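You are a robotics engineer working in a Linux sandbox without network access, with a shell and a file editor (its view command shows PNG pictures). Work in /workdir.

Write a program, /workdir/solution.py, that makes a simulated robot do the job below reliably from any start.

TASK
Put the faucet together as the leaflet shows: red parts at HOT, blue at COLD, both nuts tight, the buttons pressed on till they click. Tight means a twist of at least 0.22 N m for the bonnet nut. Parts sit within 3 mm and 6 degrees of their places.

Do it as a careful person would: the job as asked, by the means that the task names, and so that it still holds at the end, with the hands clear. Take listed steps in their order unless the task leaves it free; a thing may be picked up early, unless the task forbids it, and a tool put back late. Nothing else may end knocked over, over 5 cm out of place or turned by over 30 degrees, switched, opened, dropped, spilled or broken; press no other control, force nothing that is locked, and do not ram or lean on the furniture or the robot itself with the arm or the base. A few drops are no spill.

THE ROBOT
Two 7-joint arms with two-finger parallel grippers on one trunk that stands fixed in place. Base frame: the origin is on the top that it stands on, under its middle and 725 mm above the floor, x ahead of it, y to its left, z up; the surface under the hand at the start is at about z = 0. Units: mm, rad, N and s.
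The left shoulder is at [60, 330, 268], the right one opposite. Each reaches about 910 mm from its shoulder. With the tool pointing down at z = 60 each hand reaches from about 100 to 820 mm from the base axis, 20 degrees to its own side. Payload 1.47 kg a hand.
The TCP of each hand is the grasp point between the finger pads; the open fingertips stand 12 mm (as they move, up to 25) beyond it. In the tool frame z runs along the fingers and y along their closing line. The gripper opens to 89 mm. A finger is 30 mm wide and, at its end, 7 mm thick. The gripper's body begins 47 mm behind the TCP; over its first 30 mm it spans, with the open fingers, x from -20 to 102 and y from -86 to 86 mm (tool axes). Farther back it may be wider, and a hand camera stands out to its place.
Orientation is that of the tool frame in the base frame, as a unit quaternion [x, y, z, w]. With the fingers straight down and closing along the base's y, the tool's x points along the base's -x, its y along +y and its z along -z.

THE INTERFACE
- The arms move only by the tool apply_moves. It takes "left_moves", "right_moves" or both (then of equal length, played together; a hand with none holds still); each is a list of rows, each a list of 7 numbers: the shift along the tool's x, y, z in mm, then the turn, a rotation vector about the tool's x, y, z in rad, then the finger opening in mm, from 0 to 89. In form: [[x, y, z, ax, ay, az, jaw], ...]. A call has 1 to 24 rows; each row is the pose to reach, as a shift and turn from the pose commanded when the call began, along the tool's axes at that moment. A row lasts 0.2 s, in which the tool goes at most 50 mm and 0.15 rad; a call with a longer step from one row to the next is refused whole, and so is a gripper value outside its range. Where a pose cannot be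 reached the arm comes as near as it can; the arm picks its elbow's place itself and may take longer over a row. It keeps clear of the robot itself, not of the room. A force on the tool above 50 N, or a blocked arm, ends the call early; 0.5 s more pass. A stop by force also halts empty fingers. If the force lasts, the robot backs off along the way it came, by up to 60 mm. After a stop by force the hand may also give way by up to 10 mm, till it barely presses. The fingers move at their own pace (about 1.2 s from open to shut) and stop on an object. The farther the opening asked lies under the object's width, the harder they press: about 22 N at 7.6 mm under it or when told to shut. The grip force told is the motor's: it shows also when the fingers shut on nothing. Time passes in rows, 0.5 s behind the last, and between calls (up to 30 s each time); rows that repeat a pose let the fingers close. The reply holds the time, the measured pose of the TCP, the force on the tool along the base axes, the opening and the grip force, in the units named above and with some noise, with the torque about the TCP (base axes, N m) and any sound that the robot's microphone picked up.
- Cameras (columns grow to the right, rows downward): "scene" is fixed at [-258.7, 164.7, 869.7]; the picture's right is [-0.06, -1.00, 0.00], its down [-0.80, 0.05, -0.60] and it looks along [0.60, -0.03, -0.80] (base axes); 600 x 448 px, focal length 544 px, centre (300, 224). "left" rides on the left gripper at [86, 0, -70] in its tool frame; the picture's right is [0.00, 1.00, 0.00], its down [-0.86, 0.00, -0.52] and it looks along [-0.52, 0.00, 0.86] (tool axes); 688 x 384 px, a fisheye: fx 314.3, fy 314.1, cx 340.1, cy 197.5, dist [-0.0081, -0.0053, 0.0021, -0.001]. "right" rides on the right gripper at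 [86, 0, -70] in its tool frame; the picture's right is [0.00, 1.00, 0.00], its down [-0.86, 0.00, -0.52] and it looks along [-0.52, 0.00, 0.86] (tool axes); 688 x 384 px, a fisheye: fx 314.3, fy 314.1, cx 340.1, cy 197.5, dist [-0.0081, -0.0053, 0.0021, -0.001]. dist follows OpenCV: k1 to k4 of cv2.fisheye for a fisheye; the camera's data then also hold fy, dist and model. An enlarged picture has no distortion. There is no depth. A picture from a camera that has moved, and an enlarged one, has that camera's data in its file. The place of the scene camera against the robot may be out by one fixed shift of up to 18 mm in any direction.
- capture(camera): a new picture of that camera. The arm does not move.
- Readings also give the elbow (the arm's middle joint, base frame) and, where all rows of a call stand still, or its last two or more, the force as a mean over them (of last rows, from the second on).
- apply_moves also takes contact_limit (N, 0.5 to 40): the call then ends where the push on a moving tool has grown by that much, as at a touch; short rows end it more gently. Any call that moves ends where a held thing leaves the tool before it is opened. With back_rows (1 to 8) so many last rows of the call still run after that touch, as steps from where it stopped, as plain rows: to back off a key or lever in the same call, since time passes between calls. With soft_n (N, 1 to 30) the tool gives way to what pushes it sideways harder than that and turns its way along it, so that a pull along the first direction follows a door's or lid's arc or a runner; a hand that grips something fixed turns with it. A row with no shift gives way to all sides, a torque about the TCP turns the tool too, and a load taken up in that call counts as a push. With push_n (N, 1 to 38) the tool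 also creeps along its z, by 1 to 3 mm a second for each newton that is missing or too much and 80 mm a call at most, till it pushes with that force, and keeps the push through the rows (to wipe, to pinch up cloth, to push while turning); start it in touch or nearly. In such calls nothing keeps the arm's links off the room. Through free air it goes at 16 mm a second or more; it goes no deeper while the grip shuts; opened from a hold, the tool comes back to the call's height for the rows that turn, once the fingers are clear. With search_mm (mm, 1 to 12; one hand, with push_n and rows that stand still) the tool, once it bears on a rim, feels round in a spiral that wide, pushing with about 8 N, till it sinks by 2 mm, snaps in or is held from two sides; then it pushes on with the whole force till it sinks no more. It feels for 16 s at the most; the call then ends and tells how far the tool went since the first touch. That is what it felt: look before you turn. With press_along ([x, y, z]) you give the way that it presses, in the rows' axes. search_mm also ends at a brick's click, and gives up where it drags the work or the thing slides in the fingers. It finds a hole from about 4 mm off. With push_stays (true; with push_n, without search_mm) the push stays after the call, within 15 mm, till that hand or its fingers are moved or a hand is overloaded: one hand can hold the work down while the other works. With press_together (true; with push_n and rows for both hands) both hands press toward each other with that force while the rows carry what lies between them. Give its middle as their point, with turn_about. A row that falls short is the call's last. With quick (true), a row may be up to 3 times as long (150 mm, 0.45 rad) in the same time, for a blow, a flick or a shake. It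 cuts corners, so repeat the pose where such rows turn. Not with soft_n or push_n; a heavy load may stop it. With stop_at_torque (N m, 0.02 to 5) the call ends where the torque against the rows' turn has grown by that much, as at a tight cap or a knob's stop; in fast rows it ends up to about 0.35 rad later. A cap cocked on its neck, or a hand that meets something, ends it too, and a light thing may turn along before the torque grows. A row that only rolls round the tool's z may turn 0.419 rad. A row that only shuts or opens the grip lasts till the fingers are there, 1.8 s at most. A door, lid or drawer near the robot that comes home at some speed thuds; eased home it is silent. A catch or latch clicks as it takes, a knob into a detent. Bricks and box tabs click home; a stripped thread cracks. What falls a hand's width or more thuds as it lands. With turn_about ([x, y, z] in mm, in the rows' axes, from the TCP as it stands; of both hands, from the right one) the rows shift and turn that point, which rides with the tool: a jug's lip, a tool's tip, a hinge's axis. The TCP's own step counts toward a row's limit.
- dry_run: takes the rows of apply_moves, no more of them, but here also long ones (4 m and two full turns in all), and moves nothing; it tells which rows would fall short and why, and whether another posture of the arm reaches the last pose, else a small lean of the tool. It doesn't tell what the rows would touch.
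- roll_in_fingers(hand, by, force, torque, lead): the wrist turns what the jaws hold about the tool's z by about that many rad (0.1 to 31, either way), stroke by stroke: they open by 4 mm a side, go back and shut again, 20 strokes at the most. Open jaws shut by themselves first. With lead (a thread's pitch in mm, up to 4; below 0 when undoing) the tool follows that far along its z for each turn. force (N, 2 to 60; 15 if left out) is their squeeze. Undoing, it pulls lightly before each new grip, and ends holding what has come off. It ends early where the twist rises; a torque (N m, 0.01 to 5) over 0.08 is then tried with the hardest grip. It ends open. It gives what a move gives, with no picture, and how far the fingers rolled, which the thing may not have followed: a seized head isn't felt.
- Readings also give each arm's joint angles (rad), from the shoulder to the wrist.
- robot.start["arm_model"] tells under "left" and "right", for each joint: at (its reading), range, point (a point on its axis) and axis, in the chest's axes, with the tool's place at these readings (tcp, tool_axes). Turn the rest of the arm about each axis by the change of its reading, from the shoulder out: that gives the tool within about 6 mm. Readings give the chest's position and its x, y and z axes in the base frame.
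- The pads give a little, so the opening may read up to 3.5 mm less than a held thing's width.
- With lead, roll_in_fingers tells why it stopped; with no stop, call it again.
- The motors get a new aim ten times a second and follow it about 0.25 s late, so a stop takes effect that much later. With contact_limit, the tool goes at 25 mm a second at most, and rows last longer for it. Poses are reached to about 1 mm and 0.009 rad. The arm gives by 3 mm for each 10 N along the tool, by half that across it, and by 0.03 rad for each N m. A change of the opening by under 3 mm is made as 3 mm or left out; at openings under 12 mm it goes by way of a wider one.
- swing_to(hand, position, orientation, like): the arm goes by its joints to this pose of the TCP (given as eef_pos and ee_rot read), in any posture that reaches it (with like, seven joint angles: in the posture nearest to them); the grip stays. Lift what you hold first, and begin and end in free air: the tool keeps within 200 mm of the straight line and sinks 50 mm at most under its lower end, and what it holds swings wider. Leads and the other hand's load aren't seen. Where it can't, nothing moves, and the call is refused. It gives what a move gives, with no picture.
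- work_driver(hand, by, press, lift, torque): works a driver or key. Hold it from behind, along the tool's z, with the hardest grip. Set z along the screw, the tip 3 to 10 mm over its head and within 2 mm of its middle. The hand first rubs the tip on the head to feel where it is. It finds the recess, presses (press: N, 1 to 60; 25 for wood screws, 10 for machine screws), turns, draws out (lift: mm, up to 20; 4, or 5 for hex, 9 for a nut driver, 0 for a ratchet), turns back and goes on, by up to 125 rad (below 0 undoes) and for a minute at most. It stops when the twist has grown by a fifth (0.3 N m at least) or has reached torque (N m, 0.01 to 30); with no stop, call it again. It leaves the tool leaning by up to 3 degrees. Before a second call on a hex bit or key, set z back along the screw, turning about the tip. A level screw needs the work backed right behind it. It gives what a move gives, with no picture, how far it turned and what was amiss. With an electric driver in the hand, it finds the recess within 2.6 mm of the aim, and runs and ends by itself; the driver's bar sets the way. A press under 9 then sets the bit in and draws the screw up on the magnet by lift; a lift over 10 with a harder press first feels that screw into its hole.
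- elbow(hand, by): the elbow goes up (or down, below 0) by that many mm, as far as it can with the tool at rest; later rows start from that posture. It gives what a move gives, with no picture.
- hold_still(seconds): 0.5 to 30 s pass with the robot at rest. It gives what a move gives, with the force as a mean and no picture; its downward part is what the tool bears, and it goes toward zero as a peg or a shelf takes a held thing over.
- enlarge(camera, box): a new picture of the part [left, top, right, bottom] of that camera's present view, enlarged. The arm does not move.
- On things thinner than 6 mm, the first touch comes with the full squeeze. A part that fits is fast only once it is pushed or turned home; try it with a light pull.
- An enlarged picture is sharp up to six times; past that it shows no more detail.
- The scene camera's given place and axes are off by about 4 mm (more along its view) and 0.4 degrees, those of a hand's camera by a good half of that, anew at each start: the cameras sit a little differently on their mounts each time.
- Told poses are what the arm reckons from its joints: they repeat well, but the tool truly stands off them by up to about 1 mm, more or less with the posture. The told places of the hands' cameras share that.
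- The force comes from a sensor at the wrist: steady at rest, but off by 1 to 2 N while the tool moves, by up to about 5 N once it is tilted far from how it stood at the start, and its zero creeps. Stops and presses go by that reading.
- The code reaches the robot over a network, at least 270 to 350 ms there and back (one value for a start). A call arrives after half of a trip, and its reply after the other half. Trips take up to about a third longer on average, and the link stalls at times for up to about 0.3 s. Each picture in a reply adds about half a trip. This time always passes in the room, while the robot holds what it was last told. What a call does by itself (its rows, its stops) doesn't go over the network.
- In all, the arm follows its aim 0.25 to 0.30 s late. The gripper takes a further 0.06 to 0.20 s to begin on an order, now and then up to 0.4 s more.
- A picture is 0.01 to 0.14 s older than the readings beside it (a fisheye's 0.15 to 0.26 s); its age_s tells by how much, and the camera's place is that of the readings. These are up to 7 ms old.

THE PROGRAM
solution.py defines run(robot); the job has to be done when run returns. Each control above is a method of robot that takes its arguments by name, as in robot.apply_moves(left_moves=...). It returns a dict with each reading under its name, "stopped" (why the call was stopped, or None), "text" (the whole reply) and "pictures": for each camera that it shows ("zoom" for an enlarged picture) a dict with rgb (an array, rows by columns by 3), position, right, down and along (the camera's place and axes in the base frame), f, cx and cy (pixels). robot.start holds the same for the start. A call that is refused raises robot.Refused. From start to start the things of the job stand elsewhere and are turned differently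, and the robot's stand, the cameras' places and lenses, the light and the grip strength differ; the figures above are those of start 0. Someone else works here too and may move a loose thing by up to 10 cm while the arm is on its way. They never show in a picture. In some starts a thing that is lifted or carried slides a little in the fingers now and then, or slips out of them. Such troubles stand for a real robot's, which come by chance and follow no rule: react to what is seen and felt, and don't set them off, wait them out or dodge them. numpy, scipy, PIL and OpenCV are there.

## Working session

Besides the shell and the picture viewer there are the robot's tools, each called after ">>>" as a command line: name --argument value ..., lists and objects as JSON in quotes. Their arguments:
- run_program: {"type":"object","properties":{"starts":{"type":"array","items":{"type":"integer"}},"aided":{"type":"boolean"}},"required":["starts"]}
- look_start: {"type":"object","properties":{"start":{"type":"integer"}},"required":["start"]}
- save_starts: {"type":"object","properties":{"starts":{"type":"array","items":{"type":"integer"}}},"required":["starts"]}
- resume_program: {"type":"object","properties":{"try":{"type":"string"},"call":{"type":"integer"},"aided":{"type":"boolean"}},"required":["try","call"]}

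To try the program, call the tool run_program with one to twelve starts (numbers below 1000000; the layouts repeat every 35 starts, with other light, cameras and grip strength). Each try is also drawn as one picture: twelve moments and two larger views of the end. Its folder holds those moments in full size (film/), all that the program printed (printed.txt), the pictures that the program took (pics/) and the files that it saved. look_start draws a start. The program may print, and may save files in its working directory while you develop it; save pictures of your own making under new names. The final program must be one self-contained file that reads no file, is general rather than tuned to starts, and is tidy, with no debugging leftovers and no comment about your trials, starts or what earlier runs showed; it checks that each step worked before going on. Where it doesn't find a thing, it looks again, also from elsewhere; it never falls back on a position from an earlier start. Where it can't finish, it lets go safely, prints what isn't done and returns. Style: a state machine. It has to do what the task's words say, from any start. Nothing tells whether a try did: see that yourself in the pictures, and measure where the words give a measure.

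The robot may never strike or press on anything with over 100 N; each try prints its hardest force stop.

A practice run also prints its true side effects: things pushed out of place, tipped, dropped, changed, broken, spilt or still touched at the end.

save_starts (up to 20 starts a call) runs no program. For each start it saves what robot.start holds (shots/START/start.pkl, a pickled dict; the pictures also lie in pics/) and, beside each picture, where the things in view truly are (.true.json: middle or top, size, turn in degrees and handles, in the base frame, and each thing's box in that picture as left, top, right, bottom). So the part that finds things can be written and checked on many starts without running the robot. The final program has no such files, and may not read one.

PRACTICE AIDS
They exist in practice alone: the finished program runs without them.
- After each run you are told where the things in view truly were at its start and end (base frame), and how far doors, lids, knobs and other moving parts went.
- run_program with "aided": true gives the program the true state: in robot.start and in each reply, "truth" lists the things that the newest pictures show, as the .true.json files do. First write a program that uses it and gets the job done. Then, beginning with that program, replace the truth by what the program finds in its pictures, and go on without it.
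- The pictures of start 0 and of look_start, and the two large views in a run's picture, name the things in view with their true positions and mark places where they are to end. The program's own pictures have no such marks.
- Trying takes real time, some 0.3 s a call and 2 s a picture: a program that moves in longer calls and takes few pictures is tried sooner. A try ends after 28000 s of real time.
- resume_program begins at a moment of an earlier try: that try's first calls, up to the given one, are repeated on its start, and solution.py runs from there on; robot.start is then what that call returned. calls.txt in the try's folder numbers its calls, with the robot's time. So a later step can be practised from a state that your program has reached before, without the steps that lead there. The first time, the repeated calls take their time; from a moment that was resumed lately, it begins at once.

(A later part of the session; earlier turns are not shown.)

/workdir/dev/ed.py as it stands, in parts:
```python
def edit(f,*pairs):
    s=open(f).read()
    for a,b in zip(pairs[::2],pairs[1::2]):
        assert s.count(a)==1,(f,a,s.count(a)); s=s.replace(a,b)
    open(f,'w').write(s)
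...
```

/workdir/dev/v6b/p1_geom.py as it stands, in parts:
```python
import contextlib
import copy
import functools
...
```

```bash
cd /workdir/dev; f(){ sed 's/\["\(right\|left\) joints.*//' | cut -c1-220; }; grep -B12 -A22 "^ *[0-9.]* heard *$" ../runs/01[7-9]_*/log.txt ../runs/020_*/log.txt | sed 's/..\/runs\///; s/log.txt//' | f; grep -n "count" p7_bench.py | tail -3
```

```text
017_start39/- 710.2 TRUTH expected [ 373.35 -120.74  156.05] yaw 44.0 [('red cartridge', [375.0, -119.0, 91.0], -45.0, 0), ('cross handle', [374.0, -119.0, 108.0], -135.0, 0), ('red index button', [374.0, -119.0, 158.0],
017_start39/- 710.2 carried [-1.45 -0.12 -0.  ] [   0.43    0.47 -179.26]
017_start39/- 710.2 move right [ 375.79 -118.58  171.81] 0 {}
017_start39/- 712.5    -> [ 376.2 -118.4  171.8] yaw 45.6 w 18.90 f [-0.5, -0.3, 0.4] Tz 0.00 q3 0.05  
017_start39/- 712.5 move right [ 375.79 -118.58  142.61] 0 {'contact_limit': 4}
017_start39/- 716.1    -> [ 375.9 -118.5  148.7] yaw 45.5 w 18.90 f [-0.6, -0.4, 1.0] Tz 0.01 q3 0.05 stopped in row 14 (right hand): the force on the tool changed by as much as was asked; the commanded pose now lies on 
017_start39/- 716.1 excess 1.10
017_start39/- 716.1 STATE click red button at HOT
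017_start39/- 716.1 move right [ 375.9 -118.5  148.7] 0 {'push_n': 9}
017_start39/- 717.8    -> [ 376.1 -118.3  148.3] yaw 45.5 w 18.90 f [-4.5, -3.0, 9.6] Tz 0.01 q3 0.05  
017_start39/- 717.8 move right [ 376.1 -118.3  148.3] 0 {'push_n': 13}
017_start39/- 719.5    -> [ 376.6 -118.3  147.9] yaw 45.5 w 18.90 f [-4.8, -3.1, 11.7] Tz 0.00 q3 0.05  
017_start39/: 719.5 heard 
017_start39/- 719.5 STATE check red button at HOT
017_start39/- 719.5 move right [ 376.6 -118.3  147.9] 29.90 {}
017_start39/- 721.6    -> [ 374.9 -119.4  146.6] yaw 45.5 w 30.00 f [-0.3, -0.3, 0.7] Tz 0.00 q3 0.05  
017_start39/- 721.6 move right [ 374.9  -119.4   217.06] 29.90 {}
017_start39/- 723.0    -> [ 375.1 -119.   212.3] yaw 45.5 w 30.00 f [-0.6, -0.2, 0.0] Tz -0.01 q3 0.05  
017_start39/- 723.0 TRUTH expected [ 374.58 -120.03  126.15] yaw 45.0 [('red cartridge', [375.0, -119.0, 91.0], -45.0, 0), ('cross handle', [374.0, -119.0, 108.0], -135.0, 0), ('red index button', [375.0, -119.0, 127.0],
017_start39/- 723.0 move right [ 375.1 -119.   212.3] 0 {}
017_start39/- 725.0    -> [ 375.3 -118.9  212.2] yaw 45.5 w 0.00 f [-0.3, -0.2, 0.4] Tz 0.00 q3 0.05  
017_start39/- 725.0 move right [ 374.58 -120.03  216.6 ] 0 {}
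017_start39/- 726.0    -> [ 375.  -120.1  216.2] yaw 45.5 w 0.00 f [-0.5, 0.2, 0.1] Tz -0.01 q3 0.05  
017_start39/- 726.0 move right [ 374.58 -120.03  152.6 ] 0 {'contact_limit': 3}
017_start39/- 730.2    -> [ 375.3 -119.6  157.2] yaw 45.5 w 0.00 f [-0.8, 0.0, 0.9] Tz -0.01 q3 0.06 stopped in row 17 (right hand): the force on the tool changed by as much as was asked; the commanded pose now lies on t
017_start39/- 730.2 check red button felt 0.60
017_start39/- 730.2 move right [ 375.3 -119.6  157.2] 0 {'push_n': 12}
017_start39/- 731.9    -> [ 375.7 -119.5  155.9] yaw 45.5 w 0.00 f [-5.7, -3.8, 13.1] Tz 0.00 q3 0.06  ['heard: snap']
017_start39/- 731.9 move right [ 375.7 -119.5  212.4] 0 {}
017_start39/- 733.5    -> [ 375.9 -119.6  207.2] yaw 46.2 w 0.00 f [0.0, 0.2, 0.0] Tz -0.01 q3 0.05  
017_start39/- 733.5 STATE choose blue button at COLD
017_start39/- 733.5 grasp ('right', 'blue button', array([ 640.49, -233.42,   27.08]), array([-15.,   0.]), 0, 40.4, 4.0, 2)
017_start39/- 733.5 STATE pick blue button at COLD
017_start39/- 733.5 move right [ 375.9 -119.6  207.2] 29.68 {}
017_start39/- 735.4    -> [ 375.7 -119.6  206.7] yaw 46.2 w 30.00 f [-0.1, 0.2, 0.2] Tz -0.01 q3 0.05  
16:        self.name, self.shape, self.count = name, SHAPES[name], count
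176:        return kind.count - sum(part.kind is kind and part.paint == paint for part in self.loose + self.placed)
223:            count, _, stats, pixels = cv2.connectedComponentsWithStats(mask)
```

```bash
cd /workdir/dev; python3 - <<'EOF'
from ed import *
edit('p7_bench.py','count, _, stats, pixels = cv2.connectedComponentsWithStats(mask)','stats, pixels = cv2.connectedComponentsWithStats(mask)[2:]')
edit('p1_geom.py','import contextlib\n','''"""Puts the faucet together in the leaflet's order: cartridges, nuts, handles, buttons, pop-up rod.

The hands' cameras find the faucet, its HOT side and the loose parts. Each part is gripped, looked at
in the fingers, lowered into place by touch and then felt for its height. Job holds the state machine.
"""

import contextlib
''')
EOF
python3 build.py final; mkdir -p v7; cp p*.py v7/; cp ../solution.py v7/solution_final.py; OMP_NUM_THREADS=1 timeout 300 python3 t_survey.py 2>&1 | tail -3 | cut -c1-200
```

```text
2330 lines
17 F [444. 120.] 134 -1 | rod err [-2.92  0.51] -1 | leaf err [ 8. -1.] 0 inF [-292.   54.] back -399.0
18 F [372. 116.] 134 -1 | rod err [-5.51 -6.08] 0 | leaf err [ 5. -5.] 0 inF [-239.  -69.] back -357.0
19 F [372.  52.] 136 -1 | rod err [-1.71  3.93] 0 | leaf err [ 3. -3.] 0 inF [-270.  -60.] back -382.0
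```

>>> run_program --starts '[20,21,22,23,24,25,26,27,28,29,30,31]'

```text
start 20: the program ran to its end; ended at 652 s after 264 calls; force stops 0; side effects: none; picture: runs/021_start20/film.png
truly, at the start (base frame, mm): red cartridge middle [193.0, -155.0, 34.0], turned 113.0 degrees; cross handle middle [672.0, -167.0, 12.0], turned 90.0 degrees; blue cartridge middle [204.0, -63.0, 34.0], turned -68.0 degrees; cross handle middle [439.0, -403.0, 12.0], turned -16.0 degrees; pop-up rod middle [181.0, 105.0, 45.0], turned -62.0 degrees; bonnet nut middle [238.0, -236.0, 7.0], turned 141.0 degrees; red index button middle [484.0, -46.0, 6.0], turned 30.0 degrees; bonnet nut middle [533.0, -230.0, 7.0], turned -8.0 degrees; blue index button middle [572.0, -146.0, 6.0], turned 107.0 degrees; leaflet middle [533.0, 204.0, 133.0], turned -46.0 degrees; drilled block middle [155.0, 91.0, 20.0], turned -62.0 degrees
truly, at the end (base frame, mm): red cartridge middle [339.0, -14.0, 91.0], turned 135.0 degrees; cross handle middle [411.0, -86.0, 108.0], turned 45.0 degrees; blue cartridge middle [411.0, -86.0, 91.0], turned -45.0 degrees; cross handle middle [339.0, -13.0, 108.0], turned 135.0 degrees; pop-up rod middle [387.0, -38.0, 96.0], turned -108.0 degrees; bonnet nut middle [411.0, -86.0, 79.0], turned 154.0 degrees; red index button middle [339.0, -14.0, 126.0], turned -46.0 degrees; bonnet nut middle [339.0, -13.0, 79.0], turned 94.0 degrees; blue index button middle [411.0, -86.0, 126.0], turned -45.0 degrees; leaflet middle [533.0, 204.0, 133.0], turned -46.0 degrees
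The faucet is put together.

start 21: the program ran to its end; ended at 742 s after 278 calls; force stops 0; side effects: none; picture: runs/021_start21/film.png
truly, at the start (base frame, mm): red cartridge middle [354.0, 329.0, 34.0], turned 65.0 degrees; cross handle middle [361.0, -101.0, 12.0], turned -152.0 degrees; blue cartridge middle [355.0, 145.0, 34.0], turned -126.0 degrees; cross handle middle [115.0, 91.0, 12.0], turned 129.0 degrees; pop-up rod middle [529.0, 135.0, 45.0], turned -123.0 degrees; bonnet nut middle [325.0, -176.0, 7.0], turned -66.0 degrees; red index button middle [269.0, -201.0, 6.0], turned -32.0 degrees; bonnet nut middle [162.0, -117.0, 7.0], turned 23.0 degrees; blue index button middle [190.0, -164.0, 6.0], turned -52.0 degrees; leaflet middle [497.0, -218.0, 133.0], turned -134.0 degrees; drilled block middle [504.0, 151.0, 20.0], turned -123.0 degrees
truly, at the end (base frame, mm): red cartridge middle [340.0, 15.0, 91.0], turned 45.0 degrees; cross handle middle [268.0, -57.0, 108.0], turned 135.0 degrees; blue cartridge middle [268.0, -58.0, 91.0], turned -135.0 degrees; cross handle middle [340.0, 15.0, 108.0], turned -45.0 degrees; pop-up rod middle [316.0, -33.0, 96.0], turned 127.0 degrees; bonnet nut middle [340.0, 15.0, 79.0], turned -109.0 degrees; red index button middle [340.0, 15.0, 126.0], turned 46.0 degrees; bonnet nut middle [268.0, -57.0, 79.0], turned -24.0 degrees; blue index button middle [268.0, -58.0, 126.0], turned -135.0 degrees; leaflet middle [497.0, -218.0, 133.0], turned -134.0 degrees
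Setback: the blue cartridge left the fingers.
The faucet is put together.

start 22: the program ran to its end; ended at 714 s after 292 calls; force stops 0; side effects: none; picture: runs/021_start22/film.png
truly, at the start (base frame, mm): red cartridge middle [425.0, 471.0, 34.0], turned -119.0 degrees; cross handle middle [268.0, -64.0, 12.0], turned -31.0 degrees; blue cartridge middle [542.0, 181.0, 34.0], turned -120.0 degrees; cross handle middle [46.0, 194.0, 12.0], turned -131.0 degrees; pop-up rod middle [614.0, 275.0, 45.0], turned -141.0 degrees; bonnet nut middle [136.0, 219.0, 7.0], turned -3.0 degrees; red index button middle [351.0, 30.0, 6.0], turned 133.0 degrees; bonnet nut middle [201.0, 107.0, 7.0], turned -162.0 degrees; blue index button middle [207.0, 213.0, 6.0], turned 117.0 degrees; leaflet middle [568.0, -2.0, 133.0], turned -139.0 degrees; drilled block middle [595.0, 298.0, 20.0], turned -141.0 degrees
truly, at the end (base frame, mm): red cartridge middle [411.0, 227.0, 91.0], turned -135.0 degrees; cross handle middle [412.0, 227.0, 108.0], turned 135.0 degrees; blue cartridge middle [339.0, 155.0, 91.0], turned -135.0 degrees; cross handle middle [340.0, 155.0, 108.0], turned -45.0 degrees; pop-up rod middle [388.0, 179.0, 96.0], turned -41.0 degrees; bonnet nut middle [339.0, 155.0, 79.0], turned 83.0 degrees; red index button middle [411.0, 227.0, 126.0], turned -135.0 degrees; bonnet nut middle [411.0, 227.0, 79.0], turned -42.0 degrees; blue index button middle [339.0, 155.0, 126.0], turned -136.0 degrees; chrome polish bottle middle [247.0, -389.0, 85.0], turned -135.0 degrees
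The faucet is put together.

start 23: the program ran to its end; ended at 650 s after 251 calls; force stops 0; side effects: none; picture: runs/021_start23/film.png
truly, at the start (base frame, mm): red cartridge middle [706.0, 382.0, 34.0], turned 63.0 degrees; cross handle middle [187.0, -43.0, 12.0], turned -88.0 degrees; blue cartridge middle [387.0, 237.0, 34.0], turned -112.0 degrees; cross handle middle [76.0, 154.0, 12.0], turned -156.0 degrees; pop-up rod middle [620.0, 298.0, 45.0], turned -139.0 degrees; bonnet nut middle [232.0, 164.0, 7.0], turned 19.0 degrees; red index button middle [383.0, -82.0, 6.0], turned -122.0 degrees; bonnet nut middle [336.0, -9.0, 7.0], turned 40.0 degrees; blue index button middle [233.0, -174.0, 6.0], turned 89.0 degrees; drilled block middle [600.0, 320.0, 20.0], turned -139.0 degrees; leaflet middle [659.0, 18.0, 133.0], turned -127.0 degrees
truly, at the end (base frame, mm): red cartridge middle [482.0, 156.0, 91.0], turned 45.0 degrees; cross handle middle [482.0, 156.0, 108.0], turned 45.0 degrees; blue cartridge middle [410.0, 84.0, 91.0], turned -135.0 degrees; cross handle middle [410.0, 85.0, 108.0], turned -135.0 degrees; pop-up rod middle [457.0, 107.0, 96.0], turned -94.0 degrees; bonnet nut middle [482.0, 156.0, 79.0], turned 86.0 degrees; red index button middle [482.0, 156.0, 126.0], turned -135.0 degrees; bonnet nut middle [409.0, 84.0, 79.0], turned -168.0 degrees; blue index button middle [410.0, 84.0, 126.0], turned -135.0 degrees; chrome polish bottle middle [318.0, -460.0, 85.0], turned -135.0 degrees
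The faucet is put together.

start 24: the program ran to its end; ended at 808 s after 324 calls; force stops 0; side effects: none; picture: runs/021_start24/film.png
truly, at the start (base frame, mm): red cartridge middle [182.0, -33.0, 34.0], turned 146.0 degrees; cross handle middle [453.0, 13.0, 12.0], turned 104.0 degrees; blue cartridge middle [117.0, -108.0, 34.0], turned 165.0 degrees; cross handle middle [260.0, -173.0, 12.0], turned -114.0 degrees; pop-up rod middle [154.0, 121.0, 45.0], turned -43.0 degrees; bonnet nut middle [513.0, -309.0, 7.0], turned 73.0 degrees; red index button middle [562.0, -186.0, 6.0], turned 4.0 degrees; bonnet nut middle [296.0, -385.0, 7.0], turned -64.0 degrees; blue index button middle [549.0, -249.0, 6.0], turned 55.0 degrees; leaflet middle [536.0, 204.0, 133.0], turned -42.0 degrees
truly, at the end (base frame, mm): red cartridge middle [339.0, -13.0, 91.0], turned 135.0 degrees; cross handle middle [338.0, -13.0, 108.0], turned -45.0 degrees; blue cartridge middle [410.0, -85.0, 91.0], turned 135.0 degrees; cross handle middle [410.0, -85.0, 108.0], turned 135.0 degrees; pop-up rod middle [387.0, -37.0, 96.0], turned -90.0 degrees; bonnet nut middle [339.0, -13.0, 79.0], turned 174.0 degrees; red index button middle [339.0, -13.0, 126.0], turned -45.0 degrees; bonnet nut middle [411.0, -86.0, 79.0], turned -107.0 degrees; blue index button middle [410.0, -85.0, 126.0], turned -45.0 degrees; leaflet middle [536.0, 204.0, 133.0], turned -42.0 degrees
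Setback: the fingers didn't close on the handle.
Setback: the handle needs another grip.
Setback: the handle left the fingers.
The faucet is put together.

start 25: the program ran to its end; ended at 837 s after 349 calls; force stops 0; side effects: none; picture: runs/021_start25/film.png
truly, at the start (base frame, mm): red cartridge middle [265.0, -149.0, 34.0], turned 65.0 degrees; cross handle middle [592.0, -468.0, 12.0], turned -11.0 degrees; blue cartridge middle [302.0, -212.0, 34.0], turned -130.0 degrees; cross handle middle [586.0, -252.0, 12.0], turned -108.0 degrees; pop-up rod middle [316.0, 46.0, 45.0], turned -40.0 degrees; bonnet nut middle [354.0, -237.0, 7.0], turned -63.0 degrees; red index button middle [539.0, -344.0, 6.0], turned 6.0 degrees; bonnet nut middle [411.0, -410.0, 7.0], turned -54.0 degrees; blue index button middle [663.0, -388.0, 6.0], turned -131.0 degrees; leaflet middle [625.0, 61.0, 133.0], turned -41.0 degrees; drilled block middle [296.0, 23.0, 20.0], turned -40.0 degrees
truly, at the end (base frame, mm): red cartridge middle [410.0, -84.0, 91.0], turned -45.0 degrees; cross handle middle [409.0, -85.0, 108.0], turned -45.0 degrees; blue cartridge middle [481.0, -156.0, 91.0], turned 135.0 degrees; cross handle middle [481.0, -156.0, 108.0], turned -135.0 degrees; pop-up rod middle [457.0, -108.0, 96.0], turned 154.0 degrees; bonnet nut middle [409.0, -84.0, 79.0], turned 24.0 degrees; red index button middle [410.0, -84.0, 126.0], turned -45.0 degrees; bonnet nut middle [482.0, -156.0, 79.0], turned 166.0 degrees; blue index button middle [481.0, -156.0, 126.0], turned -44.0 degrees; faucet grease jar middle [304.0, 445.0, 20.0], turned -45.0 degrees
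Setback: the nut left the fingers.
Setback: the red button left the fingers.
Setback: the hand has no room at the red button at HOT.
Setback: the fingers didn't close on the blue button.
The faucet is put together.

start 26: the program ran to its end; ended at 662 s after 262 calls; force stops 0; side effects: none; picture: runs/021_start26/film.png
truly, at the start (base frame, mm): red cartridge middle [457.0, 406.0, 34.0], turned -84.0 degrees; cross handle middle [266.0, 205.0, 12.0], turned 105.0 degrees; blue cartridge middle [213.0, 117.0, 34.0], turned 48.0 degrees; cross handle middle [278.0, -330.0, 12.0], turned -94.0 degrees; pop-up rod middle [532.0, 174.0, 45.0], turned -138.0 degrees; bonnet nut middle [104.0, 140.0, 7.0], turned 135.0 degrees; red index button middle [215.0, -109.0, 6.0], turned 1.0 degrees; bonnet nut middle [190.0, -25.0, 7.0], turned -140.0 degrees; blue index button middle [290.0, -80.0, 6.0], turned -64.0 degrees; leaflet middle [655.0, -55.0, 133.0], turned -130.0 degrees; drilled block middle [512.0, 196.0, 20.0], turned -138.0 degrees
truly, at the end (base frame, mm): cross handle middle [411.0, 84.0, 108.0], turned 45.0 degrees; blue cartridge middle [339.0, 13.0, 91.0], turned 45.0 degrees; cross handle middle [340.0, 13.0, 108.0], turned -135.0 degrees; pop-up rod middle [386.0, 37.0, 96.0], turned -18.0 degrees; bonnet nut middle [339.0, 13.0, 79.0], turned 86.0 degrees; red index button middle [411.0, 85.0, 126.0], turned 44.0 degrees; bonnet nut middle [411.0, 85.0, 79.0], turned -9.0 degrees; blue index button middle [339.0, 13.0, 126.0], turned -135.0 degrees
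Setback: the blue button needs another grip.
The faucet is put together.

start 27: the program ran to its end; ended at 665 s after 260 calls; force stops 0; side effects: none; picture: runs/021_start27/film.png
truly, at the start (base frame, mm): red cartridge middle [176.0, 142.0, 34.0], turned 118.0 degrees; cross handle middle [592.0, -84.0, 12.0], turned -55.0 degrees; blue cartridge middle [282.0, -223.0, 34.0], turned 84.0 degrees; cross handle middle [745.0, -234.0, 12.0], turned -176.0 degrees; pop-up rod middle [199.0, 2.0, 45.0], turned -39.0 degrees; bonnet nut middle [519.0, -348.0, 7.0], turned -12.0 degrees; red index button middle [627.0, -179.0, 6.0], turned -88.0 degrees; bonnet nut middle [399.0, -391.0, 7.0], turned 61.0 degrees; blue index button middle [583.0, -224.0, 6.0], turned 76.0 degrees; leaflet middle [608.0, 148.0, 133.0], turned -44.0 degrees; drilled block middle [180.0, -22.0, 20.0], turned -39.0 degrees
truly, at the end (base frame, mm): red cartridge middle [410.0, -84.0, 91.0], turned -45.0 degrees; cross handle middle [482.0, -157.0, 108.0], turned -45.0 degrees; blue cartridge middle [482.0, -156.0, 91.0], turned -45.0 degrees; cross handle middle [410.0, -84.0, 108.0], turned 135.0 degrees; pop-up rod middle [457.0, -109.0, 96.0], turned -144.0 degrees; bonnet nut middle [409.0, -84.0, 79.0], turned -75.0 degrees; red index button middle [410.0, -84.0, 126.0], turned -46.0 degrees; bonnet nut middle [482.0, -156.0, 79.0], turned 12.0 degrees; blue index button middle [482.0, -156.0, 126.0], turned -44.0 degrees; faucet grease jar middle [304.0, 445.0, 20.0], turned -45.0 degrees; leaflet middle [608.0, 148.0, 133.0], turned -44.0 degrees
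The faucet is put together.

start 28: the program ran to its end; ended at 663 s after 268 calls; force stops 0; side effects: none; picture: runs/021_start28/film.png
truly, at the start (base frame, mm): red cartridge middle [381.0, 395.0, 34.0], turned 9.0 degrees; cross handle middle [236.0, -148.0, 12.0], turned 41.0 degrees; blue cartridge middle [129.0, 141.0, 34.0], turned -85.0 degrees; cross handle middle [411.0, -144.0, 12.0], turned 102.0 degrees; pop-up rod middle [267.0, 454.0, 45.0], turned -93.0 degrees; bonnet nut middle [208.0, 13.0, 7.0], turned 161.0 degrees; red index button middle [398.0, 165.0, 6.0], turned -5.0 degrees; bonnet nut middle [340.0, -3.0, 7.0], turned -8.0 degrees; blue index button middle [395.0, -19.0, 6.0], turned 102.0 degrees; leaflet middle [550.0, 242.0, 133.0], turned -96.0 degrees; drilled block middle [237.0, 456.0, 20.0], turned -93.0 degrees
truly, at the end (base frame, mm): red cartridge middle [330.0, 251.0, 91.0], turned -90.0 degrees; cross handle middle [330.0, 150.0, 108.0], turned 90.0 degrees; blue cartridge middle [330.0, 149.0, 91.0], turned -90.0 degrees; cross handle middle [330.0, 251.0, 108.0], turned 180.0 degrees; pop-up rod middle [267.0, 454.0, 45.0], turned -93.0 degrees; bonnet nut middle [330.0, 251.0, 79.0], turned 173.0 degrees; red index button middle [398.0, 165.0, 6.0], turned -5.0 degrees; bonnet nut middle [330.0, 149.0, 79.0], turned 48.0 degrees; blue index button middle [395.0, -19.0, 6.0], turned 102.0 degrees
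Setback: the red button lies otherwise than it seemed.
Setback: there is no way to grip the red button.
Setback: there is no way to grip the red button.
Setback: there is no way to grip the red button.
Setback: there is no way to grip the red button.
Setback: there is no way to grip the red button.
Setback: there is no way to grip the red button.
Setback: there is no way to grip the red button.
Setback: there is no way to grip the red button.
Setback: there is no way to grip the red button.
Setback: there is no way to grip the red button.
Setback: there is no way to grip the red button.
Setback: there is no way to grip the red button.
Setback: there is no way to grip the red button.
Setback: there is no way to grip the red button.
Not done: red button at HOT, blue button at COLD, rod at the middle

start 29: the program ran to its end; ended at 762 s after 306 calls; force stops 0; side effects: none; picture: runs/021_start29/film.png
truly, at the start (base frame, mm): red cartridge middle [341.0, -33.0, 34.0], turned -16.0 degrees; cross handle middle [761.0, -311.0, 12.0], turned 132.0 degrees; blue cartridge middle [246.0, -149.0, 34.0], turned 5.0 degrees; cross handle middle [616.0, -178.0, 12.0], turned -31.0 degrees; pop-up rod middle [279.0, 55.0, 45.0], turned -44.0 degrees; bonnet nut middle [599.0, -330.0, 7.0], turned 80.0 degrees; red index button middle [696.0, -253.0, 6.0], turned -51.0 degrees; bonnet nut middle [424.0, -428.0, 7.0], turned 57.0 degrees; blue index button middle [536.0, -286.0, 6.0], turned -22.0 degrees; drilled block middle [258.0, 33.0, 20.0], turned -44.0 degrees; leaflet middle [643.0, 40.0, 133.0], turned -50.0 degrees
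truly, at the end (base frame, mm): red cartridge middle [410.0, -84.0, 91.0], turned -44.0 degrees; cross handle middle [482.0, -156.0, 108.0], turned 45.0 degrees; blue cartridge middle [482.0, -156.0, 91.0], turned -45.0 degrees; cross handle middle [410.0, -84.0, 108.0], turned -45.0 degrees; pop-up rod middle [457.0, -108.0, 96.0], turned -146.0 degrees; bonnet nut middle [482.0, -156.0, 79.0], turned 20.0 degrees; red index button middle [410.0, -84.0, 126.0], turned -45.0 degrees; bonnet nut middle [409.0, -84.0, 79.0], turned 3.0 degrees; blue index button middle [482.0, -156.0, 126.0], turned -43.0 degrees; faucet grease jar middle [304.0, 445.0, 20.0], turned -45.0 degrees
Setback: the nut left the fingers.
Setback: the nut left the fingers.
The faucet is put together.

start 30: the program ran to its end; ended at 759 s after 294 calls; force stops 0; side effects: none; picture: runs/021_start30/film.png
truly, at the start (base frame, mm): red cartridge middle [259.0, 293.0, 34.0], turned -132.0 degrees; cross handle middle [191.0, 184.0, 12.0], turned -55.0 degrees; blue cartridge middle [441.0, -11.0, 34.0], turned 94.0 degrees; cross handle middle [114.0, -105.0, 12.0], turned 140.0 degrees; pop-up rod middle [573.0, 183.0, 45.0], turned -115.0 degrees; bonnet nut middle [208.0, -77.0, 7.0], turned 14.0 degrees; red index button middle [270.0, -109.0, 6.0], turned -8.0 degrees; bonnet nut middle [98.0, 20.0, 7.0], turned -137.0 degrees; blue index button middle [347.0, -173.0, 6.0], turned -177.0 degrees; drilled block middle [546.0, 196.0, 20.0], turned -115.0 degrees; leaflet middle [656.0, -88.0, 133.0], turned -135.0 degrees
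truly, at the end (base frame, mm): red cartridge middle [411.0, 86.0, 91.0], turned -135.0 degrees; cross handle middle [339.0, 14.0, 108.0], turned -45.0 degrees; blue cartridge middle [339.0, 14.0, 91.0], turned -135.0 degrees; cross handle middle [410.0, 86.0, 108.0], turned 135.0 degrees; pop-up rod middle [387.0, 37.0, 96.0], turned -55.0 degrees; bonnet nut middle [411.0, 85.0, 79.0], turned -5.0 degrees; red index button middle [411.0, 86.0, 126.0], turned 45.0 degrees; bonnet nut middle [339.0, 13.0, 79.0], turned -15.0 degrees; blue index button middle [339.0, 14.0, 126.0], turned -134.0 degrees; chrome polish bottle middle [247.0, -530.0, 85.0], turned -135.0 degrees
Setback: the fingers didn't close on the nut.
The faucet is put together.

start 31: the program ran to its end; ended at 750 s after 284 calls; force stops 0; side effects: none; picture: runs/021_start31/film.png
truly, at the start (base frame, mm): red cartridge middle [489.0, 5.0, 34.0], turned -106.0 degrees; cross handle middle [229.0, 127.0, 12.0], turned -176.0 degrees; blue cartridge middle [334.0, 356.0, 34.0], turned 115.0 degrees; cross handle middle [316.0, -201.0, 12.0], turned 103.0 degrees; pop-up rod middle [497.0, 218.0, 45.0], turned -142.0 degrees; bonnet nut middle [172.0, 27.0, 7.0], turned 70.0 degrees; red index button middle [401.0, -57.0, 6.0], turned 154.0 degrees; bonnet nut middle [38.0, -161.0, 7.0], turned 5.0 degrees; blue index button middle [144.0, -160.0, 6.0], turned -128.0 degrees; drilled block middle [479.0, 242.0, 20.0], turned -142.0 degrees; leaflet middle [602.0, -90.0, 133.0], turned -135.0 degrees
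truly, at the end (base frame, mm): red cartridge middle [411.0, 86.0, 91.0], turned -134.0 degrees; cross handle middle [339.0, 14.0, 108.0], turned 45.0 degrees; blue cartridge middle [339.0, 13.0, 91.0], turned 45.0 degrees; cross handle middle [411.0, 86.0, 108.0], turned 45.0 degrees; pop-up rod middle [387.0, 37.0, 96.0], turned -23.0 degrees; bonnet nut middle [411.0, 86.0, 79.0], turned 97.0 degrees; red index button middle [411.0, 86.0, 126.0], turned 45.0 degrees; bonnet nut middle [339.0, 13.0, 79.0], turned 111.0 degrees; blue index button middle [339.0, 13.0, 126.0], turned -136.0 degrees; leaflet middle [602.0, -90.0, 133.0], turned -135.0 degrees
Setback: there is no clear way for the left arm.
Setback: the nut needs another grip.
The faucet is put together.
```

```bash
cd /workdir; ls; ls runs/021_start28; cat runs/021_start28/printed.txt | cut -c1-200 | head -50; cmp solution.py dev/v7/solution_final.py && echo same
```

```text
dev
pics
runs
shots
solution.py
start0
calls.txt
film
film.png
pics
printed.txt
solution.py
Setback: the red button lies otherwise than it seemed.
Setback: there is no way to grip the red button.
Setback: there is no way to grip the red button.
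Setback: there is no way to grip the red button.
Setback: there is no way to grip the red button.
Setback: there is no way to grip the red button.
Setback: there is no way to grip the red button.
Setback: there is no way to grip the red button.
Setback: there is no way to grip the red button.
Setback: there is no way to grip the red button.
Setback: there is no way to grip the red button.
Setback: there is no way to grip the red button.
Setback: there is no way to grip the red button.
Setback: there is no way to grip the red button.
Setback: there is no way to grip the red button.
Not done: red button at HOT, blue button at COLD, rod at the middle
same
```

```bash
cd /workdir/dev; wc -l p*.py; cat p8_plan.py
```

```text
   214 p1_geom.py
    46 p2_kin.py
   153 p3_survey.py
   432 p4_parts.py
   104 p5_room.py
   189 p6_arm.py
   253 p7_bench.py
   430 p8_plan.py
   543 p9_job.py
  2364 total
# --------------------------------------------------------------------------
# Moving the arms through the room
# --------------------------------------------------------------------------

CRUISE, HOVER = 180.0, 150.0


def lowest(tool, width):
    """The height of the hand's lowest point; the body counts as lower than it is."""
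    heights = tool.world(hand_points(round(width)))[:, 2]
    return min(heights.min(), heights[-len(HAND_BODY):].min() - 5)


def hand_gap(room, tool, width):
    return room.distances(tool.world(hand_points(round(width)))).min()


def fits(arm, room, tool, width, gap):
    """The arm's clearance with the tool at a pose, or None if it is under the gap or the pose is out of reach."""
    if hand_gap(room, tool, width) < gap:
        return None
    joints = arm.posture(tool)
    clearance = None if joints is None else arm.clearance(room, joints, width)
    return clearance if clearance is not None and clearance >= gap else None


def waypoints(arm, goal):
    """Poses in free air through which a way to the goal may lead."""
    shoulder, poses, twists = arm.chain.shoulder, [], []
    for end in (arm.tool, goal):
        outward, reach = bearing(end.origin - shoulder), apart(end.origin, shoulder)
        twists.append(wrap(yaw_of(end.axes) - outward))
        poses += [Pose(at_height(shoulder + radius * heading(outward), z), end.axes)
                  for radius in {reach, np.clip(reach, 300, 600)} for z in (240, 310, 430) if z > end.origin[2] + 15]
        poses += [end.moved(z * UP) for z in (45, 90) if arm.held and end.origin[2] + z < 225]
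    return poses + [Pose(at_height(shoulder + radius * heading(outward), z), pointing_down(outward + np.mean(twists)))
                    for outward in arm.sign * np.radians(np.arange(-100, 81, 30))
                    for radius, z in ((280, 300), (280, 460), (420, 460), (540, 300))]


class Roadmap:
    """Postures between an arm's present one (the first) and a goal (the last), with the swings that join them.

    The lane is where the hand may be low: at both ends and, with a part in it, straight between them."""

    def __init__(self, arm, room, goal):
        self.arm, self.room, self.load = arm, room, arm.load()
        nodes = [(pose, joints) for pose in waypoints(arm, goal) if (joints := arm.posture(pose)) is not None]
        self.nodes = [(arm.tool, arm.joints), *nodes, (goal, arm.posture(goal))]
        self.ends = [(pose, joints, arm.clearance(room, joints, arm.width, self.load))
                     for pose, joints in (self.nodes[0], self.nodes[-1])]
        self.lane = np.linspace(arm.tool.origin[:2], goal.origin[:2], 20 if arm.held else 2)
        self.floor = min(50, self.lowest(arm.tool) - 5, self.lowest(goal) - 5)
        self.barred = set()

    def lowest(self, tool):
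        hand = lowest(tool, self.arm.width)
        return hand if self.load is None else min(hand, tool.world(self.load)[:, 2].min())

    def length(self, a, b):
        return np.abs((self.nodes[a][1] - self.nodes[b][1]) * [1, 1, 1, 1, 0.6, 0.6, 0.3]).max()

    def clear(self, a, b, gap):
        """Whether a swing keeps the gap, and stays high outside the lane."""
        arm, count = self.arm, 2 + int(self.length(a, b) / 0.05)
        for joints in np.linspace(self.nodes[a][1], self.nodes[b][1], count)[1:]:
            tool = arm.links(joints)[1]
            in_lane = np.linalg.norm(self.lane - tool.origin[:2], axis=1).min() < 110
            if self.lowest(tool) < (self.floor if in_lane else CRUISE):
                return False
            slack = min(start - 2 + 60 * np.abs(joints - posture)[:6].max() for _, posture, start in self.ends)
            if arm.clearance(self.room, joints, arm.width, self.load) < min(gap, slack):
                return False
        return True

    def route(self, first, gap):
        """The numbers of the nodes on the shortest clear way to the goal, or None."""
        last, reached, queue = len(self.nodes) - 1, set(), [(0.0, 0.0, [first])]
        while queue:
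            _, cost, path = heapq.heappop(queue)
            if path[-1] in reached or len(path) > 1 and not self.clear(*path[-2:], gap):
                continue
            if path[-1] == last:
                return path
            reached.add(path[-1])
            for node in set(range(1, last + 1)) - reached:
                if (path[-1], node) not in self.barred:
                    total = cost + 0.6 + self.length(path[-1], node)
                    ahead = (node != last) * (0.6 + self.length(node, last))
                    heapq.heappush(queue, (total + ahead, total, path + [node]))
        return None


class Mover:
    """Takes one arm at a time about the bench and keeps the other out of its way."""

    def __init__(self, robot, arms, bench):
        self.robot, self.arms, self.bench = robot, arms, bench

    def other(self, arm):
        return self.arms[arm is self.arms[0]]

    def room(self, without=None, extra=()):
        loose = [solid for part in self.bench.loose if part is not without for solid in part.solids(3)]
        return Room([*self.bench.solids(), *(arm.foot() for arm in self.arms), *loose, *extra])

    def swing_along(self, arm, goal):
        """Tells whether the arm found a way to the goal."""
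        other, joints = self.other(arm), arm.posture(goal)
        rival = other.solids(other.joints)
        if joints is None or arm.clearance(Room(rival), joints, arm.width) < -25:
            return False
        roadmap, at = Roadmap(arm, self.room(extra=rival), goal), 0
        while len(roadmap.barred) < 3:
            path = roadmap.route(at, 20) or roadmap.route(at, 6)
            if path is None:
                break
            for node in path[1:]:
                try:
                    arm.swing(*roadmap.nodes[node])
                except self.robot.Refused as refusal:
                    note("refused", str(refusal)[:300])  #dev
                    roadmap.barred.add((at, node))
                    break
                at = node
            else:
                return True
        return False

    def parking_places(self, arm, busy):
        """Yields places at which an arm can wait, first those that leave the most room to the busy solids."""
        room, rival, options = self.room(), Room(busy), []
        yaws = arm.sign * np.radians([30, 50, 70, 10, -10, -25, -50, 100])
        for (radius, z), yaw in itertools.product(((300, 420), (400, 480), (520, 480)), yaws):
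            place = Pose(at_height(arm.chain.shoulder + radius * heading(yaw), z), pointing_down(yaw))
            gap = fits(arm, room, place, 89, 0)
            if gap is not None:
                options.append((min(gap, 60) + min(arm.clearance(rival, arm.posture(place), 89), 130), place))
        yield from (place for _, place in sorted(options, key=lambda option: -round(option[0])))

    def park(self, arm, places):
        """Takes the arm to the first of the next few places that it can get to."""
        if any(self.swing_along(arm, place) for place in itertools.islice(places, 5)):
            arm.parked = True

    def reach(self, arm, goal):
        """Takes the arm to the goal and the other one out of its way; tells whether there was a way."""
        other, joints = self.other(arm), arm.posture(goal)
        if joints is None:
            return False
        busy = arm.solids(joints)
        places = self.parking_places(other, busy)
        if not other.parked or other.clearance(Room(busy), other.joints, 89) < 40:
            self.park(other, places)
        for _ in range(3):
            if self.swing_along(arm, goal):
                return True
            self.park(other, places)
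        return False

    def travel(self, arm, goal):
        if not self.reach(arm, goal):
            raise Setback(f"there is no clear way for the {arm.name} arm")

    def rise(self, arm, height):
        """Lifts the hand straight up till it and its load are at the height, or as far as there is room.

        If the arm stands near the end of a joint's range, only the hand's room counts."""
        low = arm.aim.world(arm.load())[:, 2].min() if arm.held else lowest(arm.aim, arm.width)
        room, strained = self.room(), arm.posture(arm.aim) is None
        gap = min(2.0, arm.clearance(room, arm.joints, arm.width) - 2)

        def free(pose):
            if strained:
                return hand_gap(room, pose, arm.width) >= gap
            return fits(arm, room, pose, arm.width, gap) is not None

        for share in (1.0, 0.7, 0.4) if height > low + 3 else ():
            goal = arm.aim.moved(share * (height - low) * UP)
            if all(map(free, arm.way(goal))):
                arm.go(goal, step=25)
                return

    def vantages(self, place, preferred):
        """Yields arms with poses of their tools from which their cameras have a wide view of the place."""
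        room, options, given = self.room(), [], []
        for arm in self.arms:
            outward = bearing(place - arm.chain.shoulder)
            for yaw, lean, distance in itertools.product(outward + around(8), (0.0, 0.3, 0.55), (340, 430)):
                axes = pointing_down(yaw, LOOK_DOWN + lean)
                origin = place - distance * axes @ arm.mount.axes[:, 2] - axes @ arm.mount.origin
                cost = 3 * lean + distance / 200 + 0.1 * abs(wrap(yaw - outward)) + 0.3 * (arm is not preferred)
                options.append((cost + self.trespass(arm, origin) / 20, arm, Pose(origin, axes)))
        for _, arm, tool in sorted(options, key=lambda option: option[0]):
            eye = tool.world(arm.mount.origin)
            if all(np.linalg.norm(eye - other) > 120 for other in given) and fits(arm, room, tool, 89, 30):
                given.append(eye)
                yield arm, tool

    def trespass(self, arm, point):
        """A cost for working close to the other arm's shoulder."""
        return 0.25 * max(0.0, 280 - apart(point, self.other(arm).chain.shoulder))


# --------------------------------------------------------------------------
# Choosing grips
# --------------------------------------------------------------------------

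LOOK_DOWN = math.radians(31.2)
PLAY = 11.0


def lie_of(part):
    """The yaw to which a part's grips refer."""
    x, y, z = part.pose.axes.T
    if part.level_axis():
        return bearing(x)
    return bearing(min(x, y, key=lambda arm: abs(arm[2])) if part.kind is HANDLE and abs(z[2]) > 0.7 else z)


class Grasp:
    """A way to take a part: the hand's yaw against the part, its pitch and its shift across the pads.

    It grips the part where it is meant to be gripped, from end to end, or at one of its further holds.
    The fingertips reach beyond the gripped point by bite."""

    def __init__(self, arm, part, yaw, pitch, shift, hold=None):
        self.arm, self.part, self.pitch, self.shift, self.hold = arm, part, pitch, shift, hold
        kind, axes = part.kind, pointing_down(lie_of(part) + yaw, pitch)
        self.lengthwise = abs(axes[:, 1] @ part.pose.axes[:, 2]) > 0.5
        point, points = (kind.shape.middle, kind.shape.points) if self.lengthwise else (kind.grip * UP, kind.gripped)
        self.point, self.width = hold or (point, float(np.ptp(part.pose.world(points) @ axes[:, 1])))
        self.opening = float(np.clip(self.width + PLAY, 22, 89))
        middle = part.pose.world(self.point) + shift * axes[:, 0]
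        floor = part.pose.origin[2] + kind.floor if part.upright() else part.level + 1.6
        depth = (middle[2] - 15 * abs(axes[2, 0]) - floor) / -axes[2, 2]
        self.bite = min(15 if part.upright() or kind is ROD else 7, depth)
        self.tool = Pose(middle + (self.bite - max(tip_depth(self.width), tip_depth(self.opening))) * axes[:, 2], axes)
        self.hover = self.gap = None

    def renewed(self):
        """The like grip on the part as it is now known to lie."""
        yaw = yaw_of(self.tool.axes) - lie_of(self.part)
        if not self.part.level_axis() or self.part.kind.shape.period:
            yaw -= wrap(yaw, QUARTER)
        spot = self.tool.world(tip_depth(self.width) * UP)
        holds = self.part.kind.holds if self.hold else ()
        hold = min(holds, key=lambda hold: np.linalg.norm(self.part.pose.world(hold[0]) - spot), default=None)
        return Grasp(self.arm, self.part, yaw, self.pitch, self.shift, hold)

    def sound(self):
        """Whether the pads get a hold of the part, and of no wider piece of it than the one meant."""
        kind = self.part.kind
        x, y, z = self.tool.local(self.part.pose.world(kind.shape.points)).T
        between = y[(np.abs(x) < 16.5) & (z < tip_depth(self.width) + 1)]
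        if kind is CARTRIDGE and np.any(np.abs(between) > self.width / 2 + 1.5):
            return False
        return self.bite > 0.5 and not (self.lengthwise and kind is ROD)

    def holds_at(self, width):
        """Whether fingers that have shut to this width are on the part; a cartridge may have rolled."""
        rolled = self.part.kind is CARTRIDGE and 5 < width < 12
        return rolled or max(0.5, self.width - 4.5) < width < self.width + 4

    def direct(self):
        """Whether the part can go to its place in this grip."""
        if self.part.kind is ROD:
            return not self.hold and self.part.pose.axes[:, 2] @ self.tool.axes[:, 2] < -0.7
        return not self.hold and self.part.upright() and self.pitch == 0 and self.shift == 0

    def in_hand(self, tool):
        """The part's pose in the tool's frame once the pads have squared it."""
        pose = tool.inverse().carrying(self.part.pose)
        point, axis = pose.world(self.point), pose.axes[:, 2]
        if not self.lengthwise:
            pose = pose.turned(np.cross(axis, unit(axis * [1, 0, 1])), point)
            if self.part.kind is not HANDLE and not self.part.lettered:
                pose = pose.turned(wrap(bearing(pose.axes[1]), QUARTER) * pose.axes[:, 2], point)
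        return pose.moved([0, -point[1], 0])

    def approach(self, room, least):
        """Finds a straight way in from free air that keeps at least that gap; tells whether there is one."""
        self.hover, self.gap = None, fits(self.arm, room, self.tool, self.opening, least)
        if self.gap is None or lowest(self.tool, self.width) < self.part.ground + 1.2:
            return False
        start, self.gap = self.gap, least
        load = self.part.pose.world(self.part.kind.shape.points[::3])
        for lean in dict.fromkeys((self.pitch / 2, self.pitch, 0.0, self.pitch + 0.35, self.pitch - 0.35)):
            back, gap = -pointing_down(yaw_of(self.tool.axes), lean)[:, 2], start
            drawn, lifted = (min(room.distances(load + z * way).min() for z in (10, 25, 45, 70)) for way in (back, UP))
            for distance in range(22, 200, 22) if drawn >= min(lifted, 5) - 0.5 else ():
                pose = self.tool.moved(distance * back)
                gap = min(gap, fits(self.arm, room, pose, self.opening, self.gap) or -np.inf)
                if gap <= self.gap:
                    break
                if distance > 150 or distance > 60 and hand_gap(room, pose, self.opening) > 20:
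                    self.hover, self.gap = pose, gap
                    break
            if self.hover is not None and (self.gap > min(start - 1, 6) or self.part.level > 0):
                break
        return self.hover is not None


def grasps(arm, part):
    yaws = around(24 if part.level_axis() and not part.kind.shape.period else 4)
    if part.engaged() or part.looks is not part.kind.shape:
        slants = [(0, 0)]
    elif part.upright():
        slants = itertools.product((0, 8, -8, 15, -15, 30, -30, 45, 60), (0, 7, -7, 11, -11))
    else:
        slants = itertools.product(range(-35, 70, 5), (0, 6, -6, 11, -11))
    options = [Grasp(arm, part, yaw, math.radians(pitch), shift) for pitch, shift in slants for yaw in yaws]
    for hold, pitch, yaw in itertools.product(part.kind.holds, (0, 0.12, -0.12, 0.25, -0.25), yaws):
        outward = unit(part.pose.axes @ (hold[0] - part.kind.shape.middle))
        if abs(outward @ heading(lie_of(part) + yaw)) > 0.8 and not part.mounted:
            options.append(Grasp(arm, part, yaw, pitch, 0, hold))
    return [grasp for grasp in options if grasp.sound()]


def attitudes(part, in_hand, width, leeway=1.0):
    """Ways to set a held part down at the origin, as (cost, tool's pose), the best first.

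    The hand turns it about the closing line: upright, or so far that it falls upright; from its
    head onto its side; or not at all. Where the hand would meet the table, the part has a way to fall;
    leeway is a factor on how far it may."""
    kind, axis, closing = part.kind, part.pose.axes[:, 2], part.pose.axes @ in_hand.axes[1]
    tilt = math.atan2(np.cross(UP, axis) @ closing, axis[2])
    goals = [(tilt, 60)]
    if abs(axis @ closing) < 0.5:
        goals += [(share * kind.tipping, 8 * abs(share)) for share in (0, 0.5, -0.5, 1, -1) if kind.tipping]
        goals += [(side * (QUARTER + extra), 30 + 60 * extra) for side in (1, -1) for extra in (0, 0.15)
                  if abs(tilt) > 2.2 or kind is ROD and part.upright()]
    options, limit = [], leeway * (2 if kind is CARTRIDGE else 7)
    for goal, cost in goals:
        pose = kind.shape.resting(turn((goal - tilt) * closing) @ part.pose.axes, np.zeros(3))
        tool = pose.carrying(in_hand.inverse())
        fall = max(0.0, 1.5 - lowest(tool, width))
        if tool.axes[2, 2] < -0.1:
            options.append((cost + 1.5 * fall + 80 * (fall > limit), tool.moved(fall * UP)))
    return sorted(options, key=lambda option: option[0])


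class Planner:
    """Finds grips that lead on to the part's place, or to a spot on the table where it can be gripped anew."""

    def __init__(self, mover):
        self.mover, self.bench = mover, mover.bench

    def best_grasp(self, parts, step, busy_arm, least, extra=()):
        """The handiest grip on one of the parts; without a step, one for moving it aside."""
        options = []
        for part, arm in itertools.product(parts, self.mover.arms):
            room, place = self.mover.room(part, extra), part.pose.origin
            base = 3 * (arm is not busy_arm) + 40 * (not part.upright()) + self.mover.trespass(arm, place)
            base += 0.01 * abs(apart(place, arm.chain.shoulder) - 430)
            for grasp in grasps(arm, part):
                cost = base + 30 * (not grasp.direct()) + 12 * abs(grasp.pitch) + 0.3 * abs(grasp.shift)
                cost += 2 * max(0.0, 4 - grasp.bite) + 10 * grasp.lengthwise + 20 * bool(grasp.hold)
                cost += 1.5 * abs(wrap(yaw_of(grasp.tool.axes) - bearing(place - arm.chain.shoulder)))
                cost += sum(20 + 30 * (failed.tool.angle_to(grasp.tool) < 0.4)
                            for failed in (step.shunned if step else ())
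                            if failed.arm is arm and failed.tool.distance_to(grasp.tool) < 60)
                options.append((cost, grasp, room))
        best, lowest_cost = None, np.inf
        for cost, grasp, room in sorted(options, key=lambda option: option[0]):
            if cost >= lowest_cost:
                break
            ways = [] if step and grasp.direct() else attitudes(grasp.part, grasp.in_hand(grasp.tool), grasp.width)
            cost += ways[0][0] if ways else 0
            if cost < lowest_cost and grasp.approach(room, least):
                cost += 40 * math.exp(-grasp.gap / 5)
                if cost < lowest_cost and self.leads_on(grasp, step):
                    best, lowest_cost = grasp, cost
        note("grasp", best and (best.arm.name, str(best.part), best.tool.origin, np.degrees([yaw_of(best.tool.axes), best.pitch]), best.shift, round(float(best.gap), 1), round(float(best.bite), 1), round(float(lowest_cost))))  #dev
        return best

    def leads_on(self, grasp, step):
        hold = grasp.arm, grasp.part, grasp.in_hand(grasp.tool), grasp.width
        if step and grasp.direct():
            return self.placing(*hold, step) is not None
        return any(self.resting_places(*hold, choosy=True))

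    def placing(self, arm, part, in_hand, width, step):
        """The part's pose at its place that suits the arm best, or None.

        The rod shows best from the spout's side, where the faucet isn't behind it."""
        kind, room, options = part.kind, self.mover.room(part), []
        for turned in (0.0, math.pi)[:1 + (part.paint == "red")] if part.lettered else kind.spins:
            goal = Pose(step.place(arm.faucet, kind.rest), spin(arm.faucet.yaw + turned))
            tool = goal.carrying(in_hand.inverse())
            gap = fits(arm, room, tool, width + PLAY, 0.5)
            if gap is not None and fits(arm, room, tool.moved((HOVER - kind.rest) * UP), width, 10) is not None:
                wrist = abs(wrap(yaw_of(tool.axes) - bearing(tool.origin - arm.chain.shoulder)))
                backdrop = (kind is ROD) * abs(wrap(yaw_of(tool.axes) - arm.faucet.yaw))
                options.append((8 * math.exp(-gap / 5) + (2 if kind is NUT else 0.5) * wrist + backdrop, goal))
        return min(options, key=lambda option: option[0])[1] if options else None

    def resting_places(self, arm, part, in_hand, width, choosy=False):
        """Yields poses of the tool that set the part down on bare table; if choosy, only in the best ways.

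        A part that is left lying gets, if it can, a place and a direction that suit the slanting grip to come."""
        room, ways = self.mover.room(part), attitudes(part, in_hand, width, 1.0 if choosy else 1.7)
        places = self.bench.free_places(room, arm.chain.shoulder, part.middle())
        tools = [tool for cost, tool in ways if cost <= ways[0][0] + 10 or not choosy]
        sense, slant = (-1, 0.9) if part.kind is ROD else (1, -0.55)
        for tool, ahead, place in itertools.product(tools, (True, False), places):
            axis, outward = sense * tool.axes @ in_hand.axes[:, 2], bearing(place - arm.chain.shoulder)
            lying = abs(axis[2]) < 0.5
            facing = bearing(axis) if lying else yaw_of(tool.axes)
            for yaw in outward + np.array(sorted(wrap(around(8)), key=abs)):
                turned = tool.turned((yaw - facing) * UP, np.zeros(3)).moved(place)
                poses = [turned, turned.moved(60 * UP)]
                poses += [Pose(place + 35 * UP, pointing_down(yaw, slant))] * (ahead and bool(lying))
                if all(fits(arm, room, pose, width + PLAY, 12) is not None for pose in poses):
                    yield turned
                    break

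    def hemmed_in(self, steps):
        """A loose part that the hand could hardly get at once the steps before its own are done, or None."""
        faucet = self.bench.faucet
        for part in self.bench.loose:
            before = list(itertools.takewhile(lambda step, part=part: not step.takes(part), steps))
            if not part.has_room and 0 < len(before) < len(steps) and apart(part.pose.origin, faucet.origin) < 190:
                part.has_room = True
                solids = [solid for step in before for solid in step.result(faucet).solids(0.5)]
                if self.best_grasp([part], None, None, 5.0, solids) is None:
                    return part
        return None
```

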